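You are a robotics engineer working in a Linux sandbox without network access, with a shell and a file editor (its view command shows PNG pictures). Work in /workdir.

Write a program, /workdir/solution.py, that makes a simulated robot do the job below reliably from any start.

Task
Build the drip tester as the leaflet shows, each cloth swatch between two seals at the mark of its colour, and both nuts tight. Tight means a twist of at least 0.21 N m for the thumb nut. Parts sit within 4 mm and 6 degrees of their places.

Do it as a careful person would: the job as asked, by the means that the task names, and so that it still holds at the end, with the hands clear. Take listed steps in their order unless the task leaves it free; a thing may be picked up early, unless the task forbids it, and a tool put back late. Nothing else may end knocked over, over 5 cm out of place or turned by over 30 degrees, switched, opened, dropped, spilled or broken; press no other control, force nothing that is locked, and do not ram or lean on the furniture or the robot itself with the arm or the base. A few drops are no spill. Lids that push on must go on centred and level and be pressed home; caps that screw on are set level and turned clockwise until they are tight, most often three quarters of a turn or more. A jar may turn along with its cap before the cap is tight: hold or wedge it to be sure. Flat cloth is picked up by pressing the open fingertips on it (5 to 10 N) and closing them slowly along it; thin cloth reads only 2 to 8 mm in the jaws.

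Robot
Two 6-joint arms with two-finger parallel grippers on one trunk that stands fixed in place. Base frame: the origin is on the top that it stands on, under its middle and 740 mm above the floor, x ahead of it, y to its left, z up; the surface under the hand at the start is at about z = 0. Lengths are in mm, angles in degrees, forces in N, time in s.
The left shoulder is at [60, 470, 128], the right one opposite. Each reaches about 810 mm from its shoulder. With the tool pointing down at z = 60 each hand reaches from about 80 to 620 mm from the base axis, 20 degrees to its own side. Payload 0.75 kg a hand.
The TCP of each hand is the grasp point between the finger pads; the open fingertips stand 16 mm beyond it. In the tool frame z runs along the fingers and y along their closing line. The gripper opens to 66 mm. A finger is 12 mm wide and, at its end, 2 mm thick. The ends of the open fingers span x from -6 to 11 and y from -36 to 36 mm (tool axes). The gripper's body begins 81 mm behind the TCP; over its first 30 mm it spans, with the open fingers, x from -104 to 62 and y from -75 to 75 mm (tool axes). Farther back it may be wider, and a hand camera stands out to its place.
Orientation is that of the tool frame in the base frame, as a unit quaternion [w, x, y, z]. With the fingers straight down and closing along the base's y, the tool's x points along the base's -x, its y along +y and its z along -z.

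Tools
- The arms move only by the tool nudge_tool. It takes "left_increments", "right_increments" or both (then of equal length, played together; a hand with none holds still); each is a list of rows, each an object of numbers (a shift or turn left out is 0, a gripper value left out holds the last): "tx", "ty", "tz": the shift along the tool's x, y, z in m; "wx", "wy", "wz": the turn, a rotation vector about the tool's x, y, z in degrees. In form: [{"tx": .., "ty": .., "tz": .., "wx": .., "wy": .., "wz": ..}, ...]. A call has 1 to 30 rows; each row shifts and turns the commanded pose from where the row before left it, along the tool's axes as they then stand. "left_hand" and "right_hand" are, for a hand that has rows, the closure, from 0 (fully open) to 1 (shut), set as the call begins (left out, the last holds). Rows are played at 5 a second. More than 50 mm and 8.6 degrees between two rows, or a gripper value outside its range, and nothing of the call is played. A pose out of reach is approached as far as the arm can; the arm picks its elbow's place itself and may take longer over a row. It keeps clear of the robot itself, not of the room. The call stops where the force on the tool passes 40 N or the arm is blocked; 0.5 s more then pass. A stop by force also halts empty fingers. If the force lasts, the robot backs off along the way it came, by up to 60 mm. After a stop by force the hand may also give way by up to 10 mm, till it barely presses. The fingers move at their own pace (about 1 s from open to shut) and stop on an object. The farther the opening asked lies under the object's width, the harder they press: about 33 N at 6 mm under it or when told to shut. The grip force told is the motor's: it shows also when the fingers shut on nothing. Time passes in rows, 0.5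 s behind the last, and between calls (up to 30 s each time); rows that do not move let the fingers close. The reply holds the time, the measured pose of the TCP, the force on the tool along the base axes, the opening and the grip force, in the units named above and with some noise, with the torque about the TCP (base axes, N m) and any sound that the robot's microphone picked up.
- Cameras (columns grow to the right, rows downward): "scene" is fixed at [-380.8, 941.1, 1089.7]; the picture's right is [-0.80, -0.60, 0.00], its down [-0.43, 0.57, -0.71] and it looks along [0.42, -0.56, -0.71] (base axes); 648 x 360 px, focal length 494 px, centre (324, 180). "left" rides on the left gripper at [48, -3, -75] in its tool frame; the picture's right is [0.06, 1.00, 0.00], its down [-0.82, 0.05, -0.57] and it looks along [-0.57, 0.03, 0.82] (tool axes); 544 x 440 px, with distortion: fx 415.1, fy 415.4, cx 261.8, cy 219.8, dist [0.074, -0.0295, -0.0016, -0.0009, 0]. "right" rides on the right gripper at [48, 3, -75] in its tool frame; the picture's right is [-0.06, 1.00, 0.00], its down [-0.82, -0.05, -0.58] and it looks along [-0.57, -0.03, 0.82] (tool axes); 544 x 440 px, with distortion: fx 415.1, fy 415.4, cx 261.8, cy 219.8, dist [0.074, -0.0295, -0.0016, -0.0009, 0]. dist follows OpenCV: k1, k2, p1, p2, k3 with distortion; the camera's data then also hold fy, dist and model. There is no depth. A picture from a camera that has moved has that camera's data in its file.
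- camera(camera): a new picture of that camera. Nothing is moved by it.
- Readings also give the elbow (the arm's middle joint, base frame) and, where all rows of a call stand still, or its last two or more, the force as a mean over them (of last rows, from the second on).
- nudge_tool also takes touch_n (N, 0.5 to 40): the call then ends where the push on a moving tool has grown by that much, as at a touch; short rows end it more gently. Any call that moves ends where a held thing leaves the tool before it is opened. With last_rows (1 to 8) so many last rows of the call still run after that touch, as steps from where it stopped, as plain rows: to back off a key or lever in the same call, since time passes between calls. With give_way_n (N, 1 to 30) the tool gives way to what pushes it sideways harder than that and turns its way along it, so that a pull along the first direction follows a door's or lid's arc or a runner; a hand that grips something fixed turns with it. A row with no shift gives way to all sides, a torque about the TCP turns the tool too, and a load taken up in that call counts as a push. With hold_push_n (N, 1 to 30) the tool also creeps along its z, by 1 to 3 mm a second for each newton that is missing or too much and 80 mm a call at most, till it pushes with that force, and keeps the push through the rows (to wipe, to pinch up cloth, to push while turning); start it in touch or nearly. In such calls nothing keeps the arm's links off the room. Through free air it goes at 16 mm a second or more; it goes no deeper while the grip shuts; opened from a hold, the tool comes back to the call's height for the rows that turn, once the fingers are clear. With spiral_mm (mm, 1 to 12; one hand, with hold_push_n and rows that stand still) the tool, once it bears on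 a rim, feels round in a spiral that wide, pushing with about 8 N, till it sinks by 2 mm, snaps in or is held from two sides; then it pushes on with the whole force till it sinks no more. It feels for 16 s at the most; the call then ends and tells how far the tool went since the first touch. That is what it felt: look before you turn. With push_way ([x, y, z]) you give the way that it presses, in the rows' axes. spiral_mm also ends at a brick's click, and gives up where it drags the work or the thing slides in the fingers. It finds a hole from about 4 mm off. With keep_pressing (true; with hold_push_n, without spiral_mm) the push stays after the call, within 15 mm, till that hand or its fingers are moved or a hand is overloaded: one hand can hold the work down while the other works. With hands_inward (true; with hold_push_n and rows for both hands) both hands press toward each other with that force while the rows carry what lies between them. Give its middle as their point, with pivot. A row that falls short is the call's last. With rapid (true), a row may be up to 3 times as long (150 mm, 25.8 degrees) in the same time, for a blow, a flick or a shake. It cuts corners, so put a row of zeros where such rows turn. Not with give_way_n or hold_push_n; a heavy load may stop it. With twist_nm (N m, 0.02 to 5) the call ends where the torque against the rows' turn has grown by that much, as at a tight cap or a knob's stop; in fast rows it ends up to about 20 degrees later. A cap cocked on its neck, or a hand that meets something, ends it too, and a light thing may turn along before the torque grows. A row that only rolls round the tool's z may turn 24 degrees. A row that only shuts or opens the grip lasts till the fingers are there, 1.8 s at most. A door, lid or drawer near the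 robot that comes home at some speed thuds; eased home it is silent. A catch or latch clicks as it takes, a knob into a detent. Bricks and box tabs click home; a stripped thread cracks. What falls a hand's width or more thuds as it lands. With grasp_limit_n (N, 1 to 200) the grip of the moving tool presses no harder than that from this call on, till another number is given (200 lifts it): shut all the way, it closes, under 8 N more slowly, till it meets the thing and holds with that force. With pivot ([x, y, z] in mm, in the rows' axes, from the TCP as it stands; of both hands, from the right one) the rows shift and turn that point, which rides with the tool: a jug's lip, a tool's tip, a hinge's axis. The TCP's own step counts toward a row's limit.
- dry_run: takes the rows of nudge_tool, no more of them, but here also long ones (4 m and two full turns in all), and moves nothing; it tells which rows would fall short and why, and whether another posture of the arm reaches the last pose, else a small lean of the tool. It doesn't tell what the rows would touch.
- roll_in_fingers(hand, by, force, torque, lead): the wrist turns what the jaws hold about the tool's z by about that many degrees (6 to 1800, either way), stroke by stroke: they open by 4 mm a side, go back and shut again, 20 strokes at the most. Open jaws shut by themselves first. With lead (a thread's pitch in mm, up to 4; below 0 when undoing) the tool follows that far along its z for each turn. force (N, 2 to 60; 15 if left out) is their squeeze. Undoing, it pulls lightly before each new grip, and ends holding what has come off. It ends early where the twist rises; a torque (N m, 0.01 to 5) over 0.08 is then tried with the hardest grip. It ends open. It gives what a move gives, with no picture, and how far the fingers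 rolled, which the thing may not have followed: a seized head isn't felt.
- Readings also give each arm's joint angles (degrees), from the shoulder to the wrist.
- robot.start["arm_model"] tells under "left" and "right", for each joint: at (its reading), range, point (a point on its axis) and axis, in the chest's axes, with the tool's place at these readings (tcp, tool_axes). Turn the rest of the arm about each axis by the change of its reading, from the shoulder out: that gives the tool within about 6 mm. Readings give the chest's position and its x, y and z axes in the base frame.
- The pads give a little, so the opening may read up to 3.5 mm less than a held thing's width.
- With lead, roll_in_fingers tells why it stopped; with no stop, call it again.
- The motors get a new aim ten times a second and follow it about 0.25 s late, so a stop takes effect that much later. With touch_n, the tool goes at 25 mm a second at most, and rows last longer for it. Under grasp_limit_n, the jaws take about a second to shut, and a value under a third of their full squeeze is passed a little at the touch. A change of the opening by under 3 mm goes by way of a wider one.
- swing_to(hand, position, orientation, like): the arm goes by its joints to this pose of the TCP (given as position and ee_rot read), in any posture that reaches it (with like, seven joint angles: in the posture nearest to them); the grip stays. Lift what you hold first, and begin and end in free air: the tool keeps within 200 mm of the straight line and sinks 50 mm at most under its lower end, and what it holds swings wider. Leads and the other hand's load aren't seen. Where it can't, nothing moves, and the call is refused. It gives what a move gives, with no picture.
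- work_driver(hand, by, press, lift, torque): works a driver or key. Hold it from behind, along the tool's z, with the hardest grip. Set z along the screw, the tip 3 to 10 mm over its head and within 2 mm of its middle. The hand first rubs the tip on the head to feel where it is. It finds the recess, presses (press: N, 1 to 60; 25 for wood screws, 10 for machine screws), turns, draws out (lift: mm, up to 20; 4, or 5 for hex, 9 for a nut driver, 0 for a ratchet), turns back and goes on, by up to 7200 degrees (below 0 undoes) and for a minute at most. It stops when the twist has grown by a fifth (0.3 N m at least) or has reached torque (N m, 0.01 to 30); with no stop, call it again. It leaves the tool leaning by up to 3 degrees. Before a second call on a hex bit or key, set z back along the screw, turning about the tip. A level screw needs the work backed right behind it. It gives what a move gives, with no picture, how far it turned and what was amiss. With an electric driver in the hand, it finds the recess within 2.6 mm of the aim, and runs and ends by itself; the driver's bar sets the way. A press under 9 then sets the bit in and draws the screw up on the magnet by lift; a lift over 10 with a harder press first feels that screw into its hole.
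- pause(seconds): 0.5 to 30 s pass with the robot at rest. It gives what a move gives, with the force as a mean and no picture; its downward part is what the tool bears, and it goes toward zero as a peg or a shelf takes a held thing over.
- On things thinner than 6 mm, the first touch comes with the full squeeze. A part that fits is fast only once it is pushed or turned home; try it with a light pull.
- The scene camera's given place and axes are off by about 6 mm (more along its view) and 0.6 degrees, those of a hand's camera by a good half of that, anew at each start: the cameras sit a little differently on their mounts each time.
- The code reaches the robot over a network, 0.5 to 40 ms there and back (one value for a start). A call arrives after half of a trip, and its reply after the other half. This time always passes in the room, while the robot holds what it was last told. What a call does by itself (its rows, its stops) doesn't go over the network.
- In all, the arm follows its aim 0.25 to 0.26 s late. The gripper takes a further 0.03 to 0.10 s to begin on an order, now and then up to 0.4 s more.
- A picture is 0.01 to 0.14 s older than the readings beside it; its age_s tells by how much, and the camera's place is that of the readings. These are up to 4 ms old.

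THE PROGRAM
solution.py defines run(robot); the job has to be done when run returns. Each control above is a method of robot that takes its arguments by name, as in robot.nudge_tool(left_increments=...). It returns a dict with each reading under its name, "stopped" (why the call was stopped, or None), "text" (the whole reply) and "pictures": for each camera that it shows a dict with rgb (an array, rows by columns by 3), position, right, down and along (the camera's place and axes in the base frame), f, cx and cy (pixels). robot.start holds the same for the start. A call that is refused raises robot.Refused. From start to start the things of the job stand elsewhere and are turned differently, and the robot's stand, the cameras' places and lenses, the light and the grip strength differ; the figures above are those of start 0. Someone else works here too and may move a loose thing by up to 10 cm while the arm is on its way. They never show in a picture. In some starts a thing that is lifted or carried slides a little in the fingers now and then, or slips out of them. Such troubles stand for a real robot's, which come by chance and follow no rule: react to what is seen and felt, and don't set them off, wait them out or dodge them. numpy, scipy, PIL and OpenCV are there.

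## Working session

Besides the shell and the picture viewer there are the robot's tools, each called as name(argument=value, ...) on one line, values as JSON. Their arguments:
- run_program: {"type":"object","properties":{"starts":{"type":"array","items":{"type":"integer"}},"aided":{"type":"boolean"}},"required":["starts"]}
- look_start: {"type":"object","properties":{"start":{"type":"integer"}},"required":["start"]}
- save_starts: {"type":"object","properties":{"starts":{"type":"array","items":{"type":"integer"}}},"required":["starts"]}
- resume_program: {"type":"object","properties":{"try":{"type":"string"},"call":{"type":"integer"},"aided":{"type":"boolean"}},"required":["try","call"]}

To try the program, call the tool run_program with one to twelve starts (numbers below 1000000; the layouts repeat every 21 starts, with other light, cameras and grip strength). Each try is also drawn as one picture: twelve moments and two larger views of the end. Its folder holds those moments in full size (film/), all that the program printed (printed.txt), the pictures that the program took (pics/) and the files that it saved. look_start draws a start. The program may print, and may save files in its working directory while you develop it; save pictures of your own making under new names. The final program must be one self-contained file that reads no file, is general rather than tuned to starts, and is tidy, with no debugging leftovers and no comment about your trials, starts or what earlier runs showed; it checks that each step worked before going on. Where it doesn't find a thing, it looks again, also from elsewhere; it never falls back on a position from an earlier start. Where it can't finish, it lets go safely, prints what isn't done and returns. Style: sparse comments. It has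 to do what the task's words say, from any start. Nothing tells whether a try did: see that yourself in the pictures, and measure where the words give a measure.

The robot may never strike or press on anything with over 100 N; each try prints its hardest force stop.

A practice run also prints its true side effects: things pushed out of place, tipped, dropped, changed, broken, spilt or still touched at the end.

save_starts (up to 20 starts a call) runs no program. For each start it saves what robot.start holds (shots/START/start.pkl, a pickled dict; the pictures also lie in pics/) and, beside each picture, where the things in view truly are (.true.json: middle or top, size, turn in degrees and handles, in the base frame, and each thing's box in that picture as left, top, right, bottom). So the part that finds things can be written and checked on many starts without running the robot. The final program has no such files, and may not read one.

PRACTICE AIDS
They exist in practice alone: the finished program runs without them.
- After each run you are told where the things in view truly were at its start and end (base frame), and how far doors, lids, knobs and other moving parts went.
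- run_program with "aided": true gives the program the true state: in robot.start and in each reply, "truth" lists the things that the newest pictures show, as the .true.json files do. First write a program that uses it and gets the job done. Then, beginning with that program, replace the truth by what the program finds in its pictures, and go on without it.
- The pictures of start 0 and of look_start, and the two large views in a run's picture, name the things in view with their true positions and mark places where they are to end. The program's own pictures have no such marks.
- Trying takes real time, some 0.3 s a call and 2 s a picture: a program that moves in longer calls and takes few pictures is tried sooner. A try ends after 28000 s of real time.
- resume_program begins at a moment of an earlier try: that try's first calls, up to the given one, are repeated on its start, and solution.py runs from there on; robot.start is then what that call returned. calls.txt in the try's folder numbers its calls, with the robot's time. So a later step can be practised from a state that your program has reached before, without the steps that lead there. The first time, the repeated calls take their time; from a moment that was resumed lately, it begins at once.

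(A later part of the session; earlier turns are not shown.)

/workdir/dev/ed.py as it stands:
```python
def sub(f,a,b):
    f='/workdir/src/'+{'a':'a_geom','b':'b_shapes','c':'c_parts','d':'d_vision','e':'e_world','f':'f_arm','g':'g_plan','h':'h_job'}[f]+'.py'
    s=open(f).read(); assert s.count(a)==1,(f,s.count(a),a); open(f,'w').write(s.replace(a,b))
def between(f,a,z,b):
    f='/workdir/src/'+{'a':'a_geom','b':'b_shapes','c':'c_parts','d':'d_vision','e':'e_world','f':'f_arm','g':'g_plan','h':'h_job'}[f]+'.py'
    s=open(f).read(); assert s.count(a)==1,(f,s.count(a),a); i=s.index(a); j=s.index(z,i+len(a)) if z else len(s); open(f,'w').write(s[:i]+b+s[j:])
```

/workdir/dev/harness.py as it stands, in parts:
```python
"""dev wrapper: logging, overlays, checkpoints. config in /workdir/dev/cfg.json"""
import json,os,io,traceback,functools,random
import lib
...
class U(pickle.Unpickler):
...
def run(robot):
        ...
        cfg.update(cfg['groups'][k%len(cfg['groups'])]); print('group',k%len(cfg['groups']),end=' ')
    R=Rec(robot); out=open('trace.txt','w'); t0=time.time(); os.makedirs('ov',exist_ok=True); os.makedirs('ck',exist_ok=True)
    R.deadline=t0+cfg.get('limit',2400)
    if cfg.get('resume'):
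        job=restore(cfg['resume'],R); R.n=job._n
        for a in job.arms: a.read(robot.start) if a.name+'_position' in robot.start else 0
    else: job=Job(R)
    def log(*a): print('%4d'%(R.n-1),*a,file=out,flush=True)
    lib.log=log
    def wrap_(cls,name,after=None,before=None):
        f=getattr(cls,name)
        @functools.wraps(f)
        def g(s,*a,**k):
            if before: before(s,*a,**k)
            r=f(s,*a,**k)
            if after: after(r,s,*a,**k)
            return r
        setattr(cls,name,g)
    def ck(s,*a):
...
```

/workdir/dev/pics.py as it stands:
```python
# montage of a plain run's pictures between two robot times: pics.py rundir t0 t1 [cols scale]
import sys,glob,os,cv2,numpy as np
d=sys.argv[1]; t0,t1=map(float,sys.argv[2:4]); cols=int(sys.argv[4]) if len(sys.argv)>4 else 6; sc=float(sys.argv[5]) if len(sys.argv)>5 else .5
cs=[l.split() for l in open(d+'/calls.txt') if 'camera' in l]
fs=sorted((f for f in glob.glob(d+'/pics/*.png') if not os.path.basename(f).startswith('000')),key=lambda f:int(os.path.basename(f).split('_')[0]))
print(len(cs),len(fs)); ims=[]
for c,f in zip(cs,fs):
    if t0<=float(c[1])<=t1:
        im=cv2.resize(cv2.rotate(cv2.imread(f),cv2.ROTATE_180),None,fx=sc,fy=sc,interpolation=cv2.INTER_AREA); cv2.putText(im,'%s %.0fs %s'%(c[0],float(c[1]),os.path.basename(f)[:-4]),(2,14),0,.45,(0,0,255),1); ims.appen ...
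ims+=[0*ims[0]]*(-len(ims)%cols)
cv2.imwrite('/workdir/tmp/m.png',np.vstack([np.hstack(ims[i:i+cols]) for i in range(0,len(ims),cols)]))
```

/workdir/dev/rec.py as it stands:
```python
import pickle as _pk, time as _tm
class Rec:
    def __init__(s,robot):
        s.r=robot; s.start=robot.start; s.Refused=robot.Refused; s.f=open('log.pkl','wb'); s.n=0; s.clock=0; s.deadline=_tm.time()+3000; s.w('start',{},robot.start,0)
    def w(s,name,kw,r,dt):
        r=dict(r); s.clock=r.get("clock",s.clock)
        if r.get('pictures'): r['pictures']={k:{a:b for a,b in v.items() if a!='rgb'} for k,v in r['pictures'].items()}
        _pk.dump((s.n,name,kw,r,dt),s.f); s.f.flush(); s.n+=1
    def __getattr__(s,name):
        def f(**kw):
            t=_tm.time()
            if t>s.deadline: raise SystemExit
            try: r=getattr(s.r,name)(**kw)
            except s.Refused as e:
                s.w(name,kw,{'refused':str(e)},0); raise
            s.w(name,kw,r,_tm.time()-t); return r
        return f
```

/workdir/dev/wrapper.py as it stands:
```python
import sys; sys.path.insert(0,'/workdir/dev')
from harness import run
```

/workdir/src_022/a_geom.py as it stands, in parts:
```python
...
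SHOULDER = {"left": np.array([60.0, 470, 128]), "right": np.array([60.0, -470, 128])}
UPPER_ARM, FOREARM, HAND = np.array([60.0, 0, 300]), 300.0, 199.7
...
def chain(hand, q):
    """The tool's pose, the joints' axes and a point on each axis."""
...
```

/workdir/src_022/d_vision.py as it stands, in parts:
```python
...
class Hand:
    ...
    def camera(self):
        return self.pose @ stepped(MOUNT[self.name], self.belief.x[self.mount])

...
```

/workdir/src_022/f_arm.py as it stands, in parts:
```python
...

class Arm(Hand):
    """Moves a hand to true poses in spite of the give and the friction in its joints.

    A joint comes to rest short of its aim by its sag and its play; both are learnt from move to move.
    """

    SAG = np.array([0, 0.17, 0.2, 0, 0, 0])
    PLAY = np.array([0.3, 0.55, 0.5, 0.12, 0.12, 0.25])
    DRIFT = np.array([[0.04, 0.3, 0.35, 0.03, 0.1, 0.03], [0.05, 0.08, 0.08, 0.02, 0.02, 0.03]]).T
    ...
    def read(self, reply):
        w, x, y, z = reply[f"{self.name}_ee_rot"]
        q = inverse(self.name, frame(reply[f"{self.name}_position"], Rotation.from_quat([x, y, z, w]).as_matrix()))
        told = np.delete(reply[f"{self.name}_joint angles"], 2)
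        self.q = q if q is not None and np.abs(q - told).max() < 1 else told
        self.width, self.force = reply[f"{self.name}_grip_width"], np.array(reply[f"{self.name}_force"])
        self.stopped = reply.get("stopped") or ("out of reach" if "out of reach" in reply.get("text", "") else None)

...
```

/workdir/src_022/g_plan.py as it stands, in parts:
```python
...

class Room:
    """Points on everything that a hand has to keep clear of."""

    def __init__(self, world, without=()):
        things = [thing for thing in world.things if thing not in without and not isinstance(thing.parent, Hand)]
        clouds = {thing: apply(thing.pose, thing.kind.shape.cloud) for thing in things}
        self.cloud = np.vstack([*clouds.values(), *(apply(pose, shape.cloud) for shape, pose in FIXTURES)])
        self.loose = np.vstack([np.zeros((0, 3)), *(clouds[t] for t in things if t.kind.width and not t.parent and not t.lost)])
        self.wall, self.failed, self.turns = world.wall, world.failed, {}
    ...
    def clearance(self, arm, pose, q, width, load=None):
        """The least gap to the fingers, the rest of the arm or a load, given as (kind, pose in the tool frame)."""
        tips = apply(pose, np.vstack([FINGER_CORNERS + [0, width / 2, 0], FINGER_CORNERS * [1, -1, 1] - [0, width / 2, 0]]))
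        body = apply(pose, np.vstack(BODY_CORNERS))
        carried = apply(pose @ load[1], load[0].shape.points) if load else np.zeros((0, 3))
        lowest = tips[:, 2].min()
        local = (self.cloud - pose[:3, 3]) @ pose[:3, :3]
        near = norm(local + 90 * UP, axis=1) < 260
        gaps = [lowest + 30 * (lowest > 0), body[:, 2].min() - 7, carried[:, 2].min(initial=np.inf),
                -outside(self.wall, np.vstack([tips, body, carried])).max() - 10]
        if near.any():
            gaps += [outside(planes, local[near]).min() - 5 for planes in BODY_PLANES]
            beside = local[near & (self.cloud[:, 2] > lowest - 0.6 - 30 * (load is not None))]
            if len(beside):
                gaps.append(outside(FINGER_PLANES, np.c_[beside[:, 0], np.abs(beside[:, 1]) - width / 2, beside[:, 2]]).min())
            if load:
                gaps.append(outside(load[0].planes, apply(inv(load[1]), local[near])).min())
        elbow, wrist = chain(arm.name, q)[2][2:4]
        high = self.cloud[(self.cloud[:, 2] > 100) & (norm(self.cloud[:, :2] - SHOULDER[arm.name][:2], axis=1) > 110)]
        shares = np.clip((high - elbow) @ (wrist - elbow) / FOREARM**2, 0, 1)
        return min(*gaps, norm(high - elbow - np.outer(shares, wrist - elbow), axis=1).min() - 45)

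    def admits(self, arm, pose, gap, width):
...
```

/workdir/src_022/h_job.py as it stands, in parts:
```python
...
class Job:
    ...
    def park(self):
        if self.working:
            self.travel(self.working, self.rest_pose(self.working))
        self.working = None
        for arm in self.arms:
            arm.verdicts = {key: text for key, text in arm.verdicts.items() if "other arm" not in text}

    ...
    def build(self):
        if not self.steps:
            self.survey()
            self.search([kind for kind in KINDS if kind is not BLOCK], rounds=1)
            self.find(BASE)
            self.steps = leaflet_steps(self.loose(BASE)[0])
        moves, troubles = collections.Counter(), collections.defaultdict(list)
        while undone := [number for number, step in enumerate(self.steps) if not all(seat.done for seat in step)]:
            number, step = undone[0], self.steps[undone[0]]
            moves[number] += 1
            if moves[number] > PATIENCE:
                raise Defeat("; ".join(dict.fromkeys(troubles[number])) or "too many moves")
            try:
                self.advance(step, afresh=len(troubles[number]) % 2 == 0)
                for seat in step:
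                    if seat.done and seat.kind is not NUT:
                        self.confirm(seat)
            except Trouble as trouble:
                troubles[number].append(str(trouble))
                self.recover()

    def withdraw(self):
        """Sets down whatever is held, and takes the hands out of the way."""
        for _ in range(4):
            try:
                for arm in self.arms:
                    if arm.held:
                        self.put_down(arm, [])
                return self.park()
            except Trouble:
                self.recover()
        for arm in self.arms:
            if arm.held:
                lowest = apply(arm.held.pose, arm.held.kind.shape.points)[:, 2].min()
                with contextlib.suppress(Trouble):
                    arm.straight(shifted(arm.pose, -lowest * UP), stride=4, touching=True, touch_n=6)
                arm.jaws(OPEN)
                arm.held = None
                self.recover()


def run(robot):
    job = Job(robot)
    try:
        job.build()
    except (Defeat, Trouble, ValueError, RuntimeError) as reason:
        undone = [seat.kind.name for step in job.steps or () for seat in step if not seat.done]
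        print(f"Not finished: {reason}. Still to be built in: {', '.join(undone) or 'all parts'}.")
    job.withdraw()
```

View /workdir/tmp/m.png

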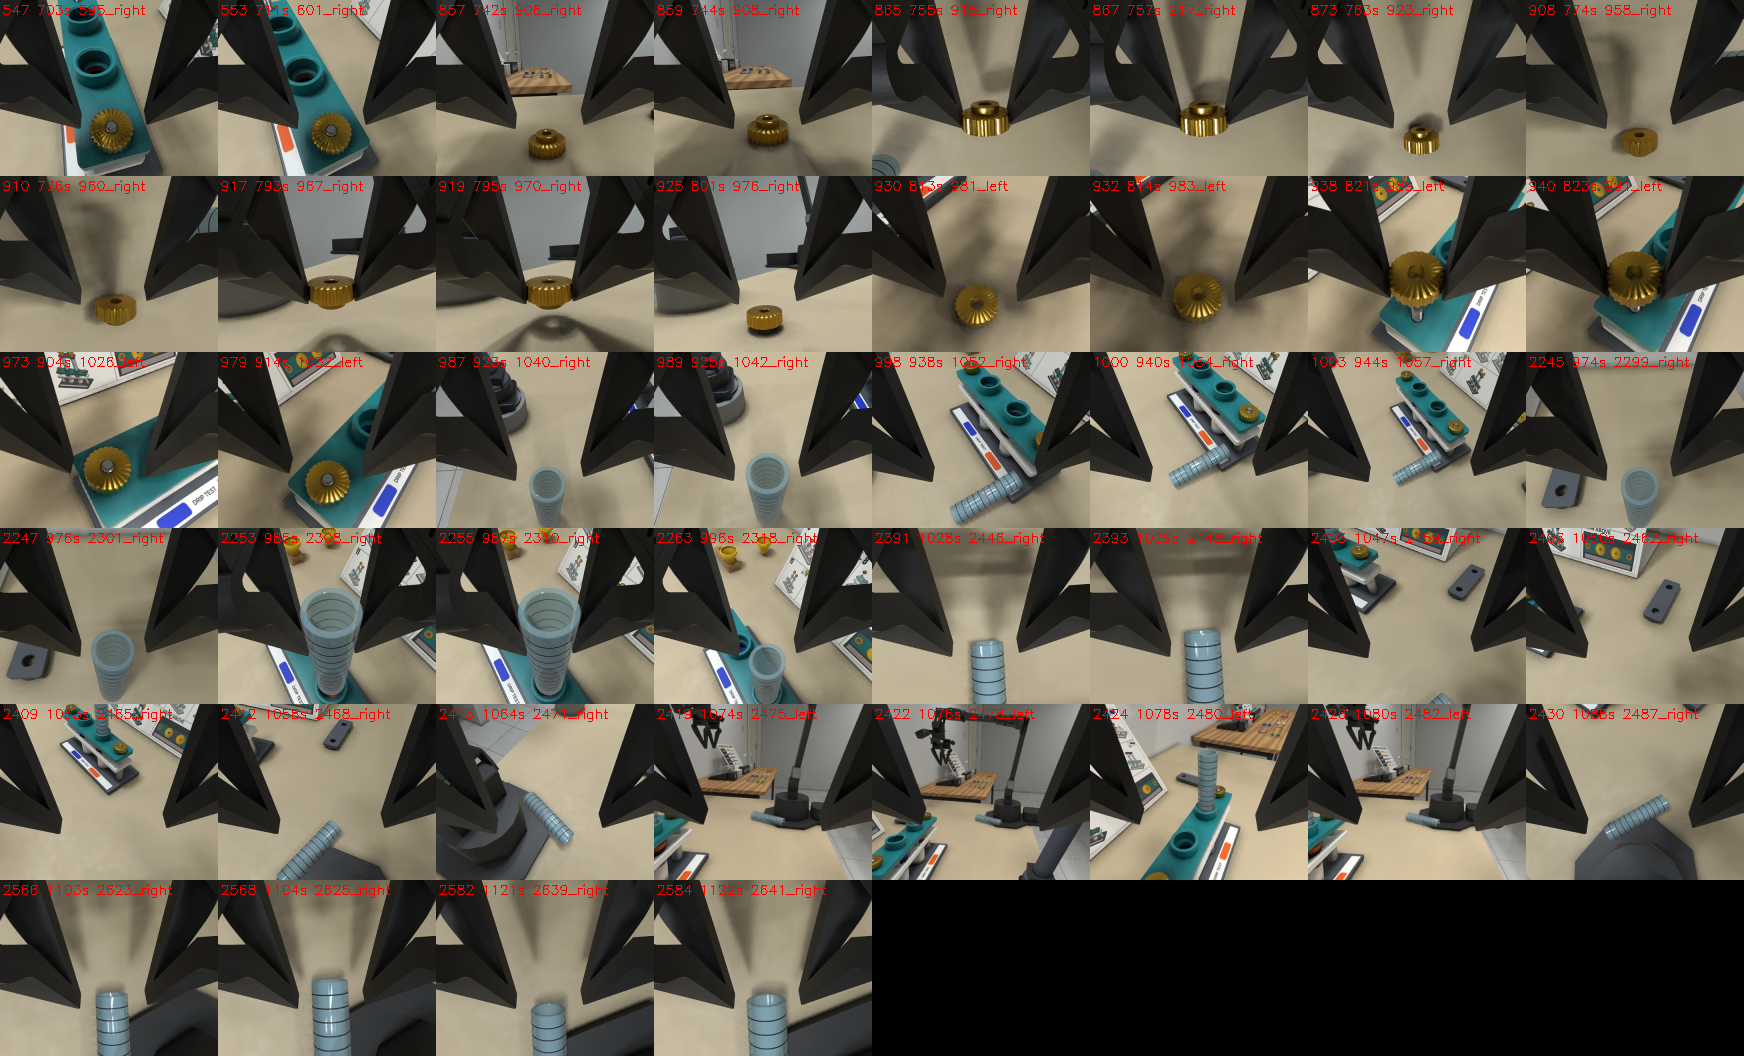

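```bash
cd /workdir; cat > dev/hoops.py <<'E'
# for each run of a batch: the picture that shows most of both hoops on the white plate. hoops.py 022
import sys,glob,os,cv2,numpy as np
ims=[]
for d in sorted(glob.glob('/workdir/runs/%s_start*'%sys.argv[1]),key=lambda d:int(d.split('start')[1])):
    best=(-1,None,None)
    fs=sorted((f for f in glob.glob(d+'/pics/*.png') if not os.path.basename(f).startswith('000')),key=lambda f:int(os.path.basename(f).split('_')[0]))
    for f in fs[30:]:
        im=cv2.imread(f); b,g,r=np.log(im[::2,::2].astype(np.float32)+10).transpose(2,0,1)
        B=((b-g>.45)).astype(np.uint8); O=((r-g>.45)&(r>4.5)).astype(np.uint8); W=cv2.dilate(((b>4.9)&(r-b<.12)&(r-b>-.15)).astype(np.uint8),np.ones((9,9)))
        sc=[];cs=[]
        for M in (B,O):
            n,l,s,c=cv2.connectedComponentsWithStats(M); a=np.sort(s[1:,4])[::-1]; sc.append(min(a[1]*4,a[0]) if len(a)>1 else 0); cs.append(c[1+np.argmax(s[1:,4])] if n>1 else np.zeros(2))
        s=min(sc)*(np.linalg.norm(cs[0]-cs[1])<110)
        if s>best[0]: best=(s,im,f)
    im=cv2.resize(cv2.rotate(best[1],cv2.ROTATE_180),None,fx=.6,fy=.6,interpolation=cv2.INTER_AREA); cv2.putText(im,d.split('/')[-1]+' '+os.path.basename(best[2]),(2,14),0,.45,(0,0,255),1); ims.append(im)
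ims+=[0*ims[0]]*(-len(ims)%4)
cv2.imwrite('/workdir/tmp/m.png',np.vstack([np.hstack(ims[i:i+4]) for i in range(0,len(ims),4)]))
E
python dev/hoops.py 022
```

```text
(no output)
```

View /workdir/tmp/m.png

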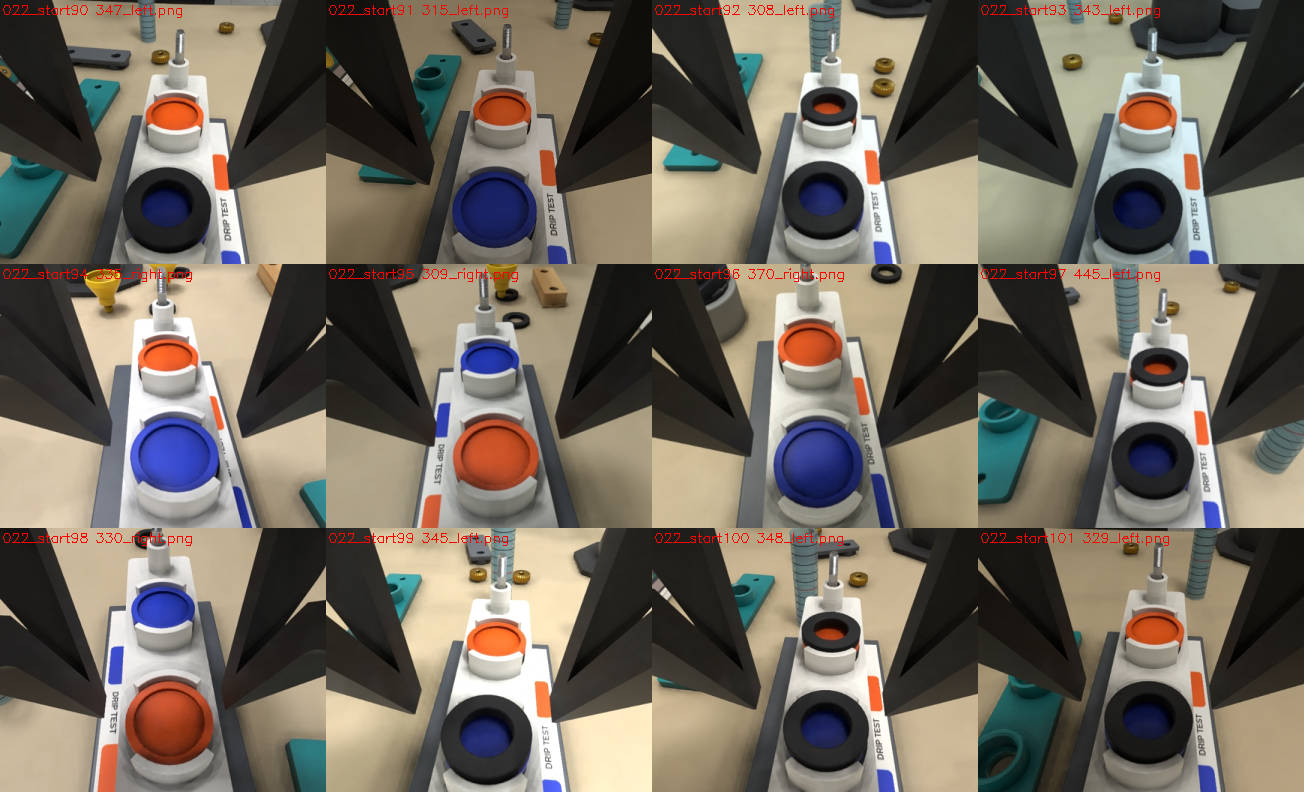

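```bash
cd /workdir; python dev/pics.py runs/022_start90 1100 1235 7 0.45; grep -v dry_run runs/022_start90/calls.txt | awk '$2>1100 && $2<1240 {printf "%s:%s%s ", $1, int($2), substr($4,1,1)}' | fold -w 220; grep -h " tight" runs/01[89]_*/trace.txt runs/02[01]_*/trace.txt | awk '{print $3,$4}' | sort | uniq -c
```

```text
195 195
2565:1102n 2566:1102c 2567:1104n 2568:1104c 2569:1105n 2570:1106n 2571:1107n 2572:1109n 2580:1118s 2581:1120n 2582:1120c 2583:1122n 2584:1122c 2585:1123n 2586:1125n 2587:1126n 2588:1127n 2591:1129n 2592:1130n 2594:1131s 
2595:1136n 2596:1136c 2598:1141n 2599:1141c 2601:1145n 2602:1145c 2603:1149n 2604:1149c 2679:1165n 2680:1165c 2681:1166n 2682:1166c 2683:1167n 2684:1169n 2685:1171n 2686:1173n 2688:1178n 2689:1178c 2690:1179n 2691:1179c 
2692:1180n 2693:1181n 2694:1182n 2695:1183n 2696:1185n 2697:1185c 2698:1190n 2699:1190c 2700:1192n 2701:1192c 2702:1193n 2703:1195n 2704:1196n 2705:1198n 2706:1201n 2707:1201c 2708:1202n 2709:1202c 2710:1204n 2711:1206n 
2712:1207n 2713:1208n 2714:1209n 2715:1211n 2716:1211c 2717:1215n 2718:1215c 2719:1217n 2720:1217c 2721:1218n 2722:1219n 2723:1220n 2724:1222n 2725:1224n 2726:1229n 2727:1229c 2728:1230n 2729:1232n 2730:1232c 2731:1234n 
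2732:1235n 2733:1235c 2734:1236n 2735:1237n 2736:1238n 2737:1239n      61 True 0.26
```

View /workdir/tmp/m.png

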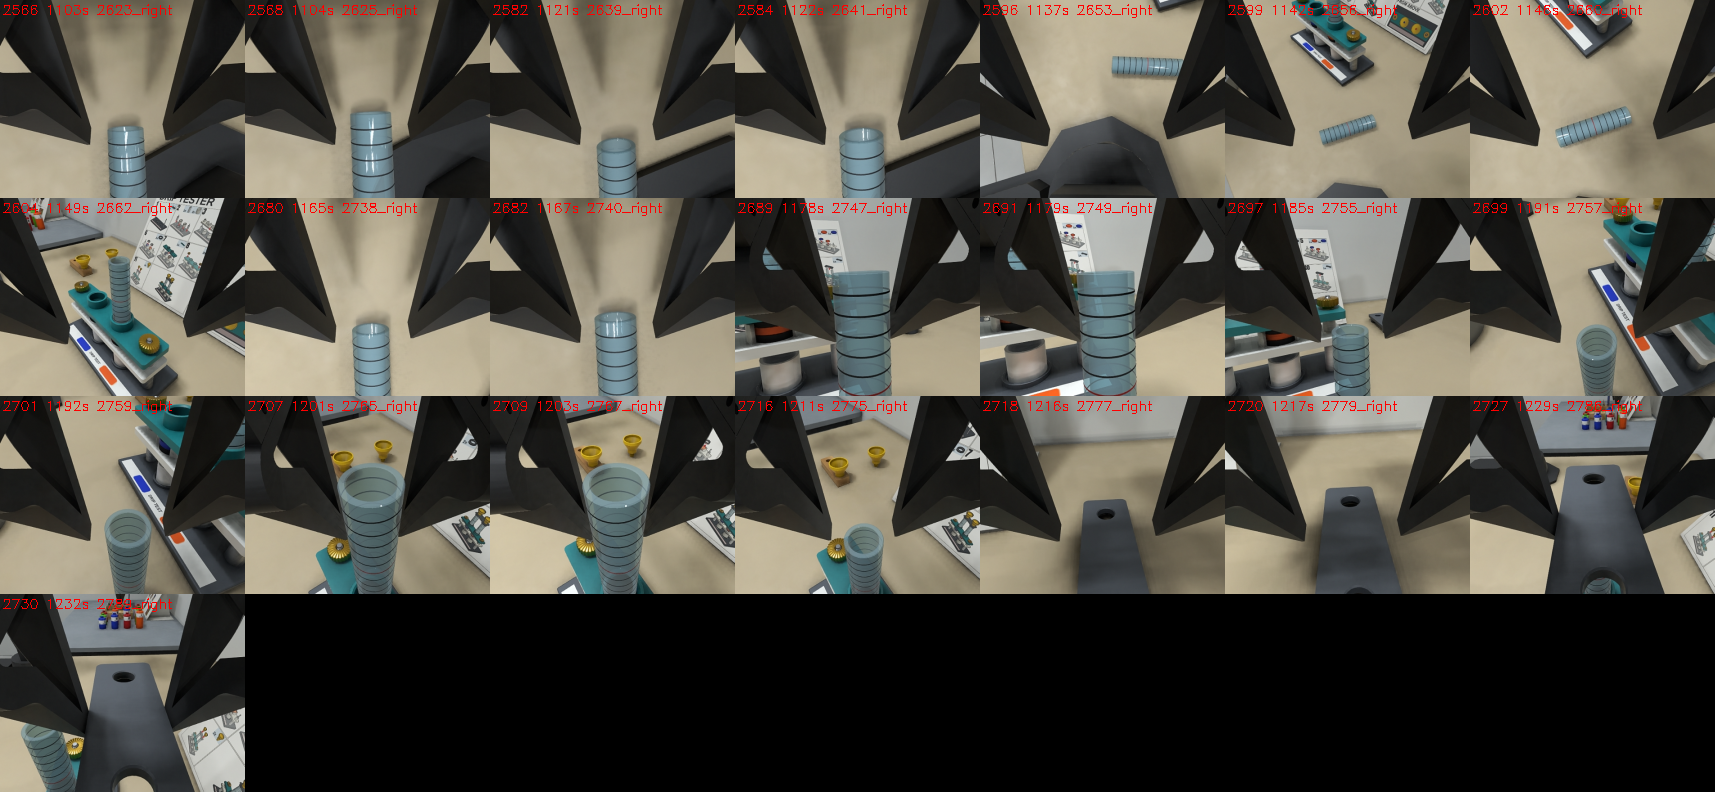

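```bash
cd /workdir; cp solution.py sol_022.py; cat > solution.py <<'E'
def run(robot):
    s=robot.start
    print(s.get('stopped'), '|', s['text'][:700])
    for c in ('scene','right'): robot.camera(camera=c)
E
```

```text
(no output)
```

resume_program(try="022_start90", call=2398)

```text
start 90: the program ran to its end; ended at 1040 s after 2 calls; force stops 0; side effects: none; picture: runs/023_start90/film.png
truly, at the start (base frame, mm): drip tester base middle [303.0, -58.0, 63.0], turned -87.0 degrees; white lower plate middle [423.0, 125.0, 17.0], turned -92.0 degrees; teal upper plate middle [439.0, -142.0, 14.0], turned -95.0 degrees; tube yoke middle [465.0, -334.0, 9.0], turned 177.0 degrees; drip cup middle [158.0, 161.0, 18.0], turned -16.0 degrees; spacer sleeve middle [174.0, 324.0, 25.0], turned 42.0 degrees; rubber seal middle [281.0, 178.0, 4.0], turned -102.0 degrees; rubber seal middle [237.0, 300.0, 4.0], turned -96.0 degrees; blue swatch hoop middle [181.0, -226.0, 4.0], turned 167.0 degrees; water tube middle [83.0, -192.0, 60.0], turned -23.0 degrees; funnel middle [293.0, 148.0, 20.0], turned 29.0 degrees; drip cup middle [242.0, 398.0, 18.0], turned 167.0 degrees; spacer sleeve middle [503.0, 209.0, 25.0], turned 71.0 degrees; rubber seal middle [303.0, 284.0, 4.0], turned -98.0 degrees; rubber seal middle [349.0, 356.0, 4.0], turned -78.0 degrees; orange swatch hoop middle [105.0, -275.0, 4.0], turned -152.0 degrees
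truly, at the end (base frame, mm): drip tester base middle [303.0, -58.0, 63.0], turned -88.0 degrees; white lower plate middle [303.0, -58.0, 81.0], turned -88.0 degrees; teal upper plate middle [303.0, -58.0, 112.0], turned -87.0 degrees; tube yoke middle [465.0, -334.0, 9.0], turned 177.0 degrees; drip cup middle [301.0, -19.0, 32.0], turned 1.0 degrees; rubber seal middle [305.0, -97.0, 94.0], turned -114.0 degrees; water tube middle [150.0, -380.0, 15.0], turned -110.0 degrees; funnel middle [417.0, 313.0, 38.0], turned -122.0 degrees; drip cup middle [305.0, -98.0, 32.0], turned 109.0 degrees; spacer sleeve middle [308.0, -164.0, 39.0], turned -49.0 degrees; rubber seal middle [306.0, -97.0, 78.0], turned -109.0 degrees; water tube middle [305.0, -98.0, 168.0], turned 58.0 degrees; funnel middle [546.0, 323.0, 28.0], turned 143.0 degrees; thumb nut middle [299.0, 48.0, 116.0], turned 22.0 degrees; funnel block middle [418.0, 355.0, 13.0], turned -90.0 degrees; leaflet middle [600.0, -33.0, 133.0], turned -88.0 degrees
stopped in row 16 (right hand): the held thing left the tool; the commanded pose is now the measured one | clock: 1040.0
left_position: [362.0, 474.3, 262.7]
left_ee_rot: [0.011, 0.004, 1.0, 0.003]
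left_force: [0.7, -0.3, -0.1]
left_ft_torque: [0.03, 0.01, 0.03]
left_grip_width: 66.0
left_grasp_force: 0.0
left_joint angles: [-0.5, -11.4, 0.0, 96.0, -0.4, 94.2, -1.0]
left_elbow: [58.6, 471.5, 435.0]
right_position: [202.2, -257.6, 129.6]
right_ee_rot: [0.181, 0.951, -0.228, -0.102]
right_force: [0.9, 1.7, 0.6]
right_ft_torque: [-0.04, 0.0, 0.06]
right_grip_width: 0.0
right_grasp_force: 14.4
right_joint angles: [54.0, 0.0, 0.0, 112.7, 2.8, 91.1, -99.6]
right_elbow: [96.1, -424.9, 426.8]
right joints allow a turn about the tool's z of: [270.0, -70.0]
chest position: [-0.1, -0.0, 127.8]
chest axes: [
```

```bash
cd /workdir/dev; python - <<'E'
from ed import *
sub('g','''        elbow, wrist = chain(arm.name, q)[2][2:4]
        high = self.cloud[(self.cloud[:, 2] > 100) & (norm(self.cloud[:, :2] - SHOULDER[arm.name][:2], axis=1) > 110)]
        shares = np.clip((high - elbow) @ (wrist - elbow) / FOREARM**2, 0, 1)
        return min(*gaps, norm(high - elbow - np.outer(shares, wrist - elbow), axis=1).min() - 45)
''','''        shoulder, elbow, wrist = chain(arm.name, q)[2][1:4]
        high = self.cloud[(self.cloud[:, 2] > 100) & (norm(self.cloud[:, :2] - shoulder[:2], axis=1) > 110)]
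        return min(*gaps, link_gap(elbow, wrist, high), link_gap(shoulder, elbow, carried))
''')
sub('g','''class Room:''','''def link_gap(a, b, points):
    shares = np.clip((points - a) @ (b - a) / norm(b - a)**2, 0, 1)
    return norm(points - a - np.outer(shares, b - a), axis=1).min(initial=np.inf) - 45


class Room:''')
sub('h','''            except Trouble as trouble:
                troubles[number].append(str(trouble))
''','''            except MISHAPS as trouble:
                print(f"Trying again: {trouble}.")
                troubles[number].append(str(trouble))
''')
sub('h',"    except (Defeat, Trouble, ValueError, RuntimeError) as reason:","    except (Defeat, *MISHAPS) as reason:")
sub('h','''                return self.park()
            except Trouble:''','''                return self.park()
            except MISHAPS:''')
sub('f','''class Arm(Hand):''','''MISHAPS = (Trouble, ValueError, RuntimeError)  # the last two come from fits and hulls that degenerate


class Arm(Hand):''')
E
python - <<'E'
s=open('harness.py').read()
s=s.replace("    lib.log=log\n","    lib.log=log\n    lib.print=lambda *a,**k:log('PRINT',*a,traceback.format_exc() if sys.exc_info()[0] not in (Trouble,None) else '')\n")
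s=s.replace("import json,os,io,","import sys,json,os,io,")
open('harness.py','w').write(s)
E
grep -n "deadline" -A3 rec.py; echo '{"limit": 3600, "troubles": 10, "drops": {"all": 0.1}, "each": 1}' > cfg.json; cp wrapper.py ../solution.py; export OMP_NUM_THREADS=1 OPENBLAS_NUM_THREADS=1; python p1.py 8_0 8_4 8_6 8_7 8_10 8_11 17_12 17_14 | cut -c1-330; cd ..; cp -r src src_024
```

```text
4:        s.r=robot; s.start=robot.start; s.Refused=robot.Refused; s.f=open('log.pkl','wb'); s.n=0; s.clock=0; s.deadline=_tm.time()+3000; s.w('start',{},robot.start,0)
5-    def w(s,name,kw,r,dt):
6-        r=dict(r); s.clock=r.get("clock",s.clock)
7-        if r.get('pictures'): r['pictures']={k:{a:b for a,b in v.items() if a!='rgb'} for k,v in r['pictures'].items()}
--
12:            if t>s.deadline: raise SystemExit
13-            try: r=getattr(s.r,name)(**kw)
14-            except s.Refused as e:
15-                s.w(name,kw,{'refused':str(e)},0); raise
8_0 7s slee:l10/1 slee:r10/1 cup:l10/0 cup:l10/1 whit:l10/0 seal:l10/1 seal:l10/1 oran:r10/1 blue:r30/6 seal:l10/0 >>funn:l35/5 seal:l10/0 teal:r20/3 nut:r0/0 >nut:r10/0 nut:l0/0 tube:r20/3 tube:l20/5 yoke:r30/4 funn:l20/0 funn:l20/0
8_4 10s slee:l10/1 >slee:l10/1 slee:r10/1 cup:l10/1 cup:l30/4 >whit:l10/0 whit:r10/1 seal:l10/2 seal:l30/7 blue:r10/1 oran:r10/1 seal:l10/2 >>funn:l10/0 seal:r10/1 teal:r10/0 nut:r0/0 nut:r0/0 tube:r0/0 tube:r0/1 yoke:r20/0 funn:l40/4 >funn:l10/0 funn:r20/0
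8_6 7s slee:l10/1 slee:l40/8 cup:l10/1 cup:l20/2 whit:l20/3 seal:l10/1 seal:l20/4 oran:r10/1 blue:r10/1 seal:l10/0 >>funn:l60/12 seal:l20/4 teal:r10/0 nut:r0/0 >nut:r10/0 nut:l0/0 tube:r0/0 tube:r10/2 yoke:r20/0 funn:l30/2 funn:l40/7
8_7 7s slee:l10/1 slee:l10/1 cup:l10/0 cup:l10/1 whit:l10/0 seal:l10/1 seal:l10/1 oran:l10/1 >blue:r10/1 blue:l10/1 seal:l10/0 seal:l10/0 teal:l10/0 nut:l0/0 >nut:r0/1 nut:l0/0 tube:l40/6 >tube:r10/0 tube:l0/0 yoke:r50/8 funn:l20/0 funn:l40/3
8_10 7s slee:l10/1 slee:l20/2 cup:l10/0 cup:l10/1 whit:l10/0 seal:l10/1 seal:l10/1 oran:r10/1 blue:r10/3 seal:l10/0 seal:l10/0 teal:r10/0 nut:r0/0 >nut:r0/1 nut:l0/0 tube:r10/1 tube:r20/4 yoke:r20/1 funn:l20/1 funn:l20/2
8_11 6s slee:l10/1 slee:l30/5 cup:l10/0 cup:l10/1 whit:l10/0 seal:l10/1 seal:l10/1 blue:r10/0 oran:r10/1 seal:l10/1 >>funn:l10/0 seal:l10/1 teal:r10/0 nut:r0/0 >nut:r0/1 nut:l0/0 tube:r10/1 tube:r20/3 yoke:r20/1 funn:l20/0 funn:r30/1
17_12 8s slee:l10/1 >slee:l10/0 slee:r10/1 cup:r10/0 cup:l20/3 whit:r20/3 seal:l10/1 seal:r10/2 oran:r10/1 blue:r10/1 seal:l10/0 >>funn:l10/0 seal:l30/6 teal:r30/6 nut:r0/0 >nut:r20/2 nut:r0/0 tube:r0/0 tube:r0/0 yoke:r20/1 funn:r20/0 funn:l30/2
17_14 7s slee:l10/1 slee:l30/5 cup:l10/0 cup:l10/2 whit:l10/0 seal:l10/1 seal:l10/1 blue:r10/1 oran:r10/1 seal:l10/0 seal:l10/1 teal:r10/0 nut:r0/0 >nut:r10/0 nut:l0/0 tube:r10/1 tube:r20/2 yoke:r20/1 funn:l20/0 funn:l30/3
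```

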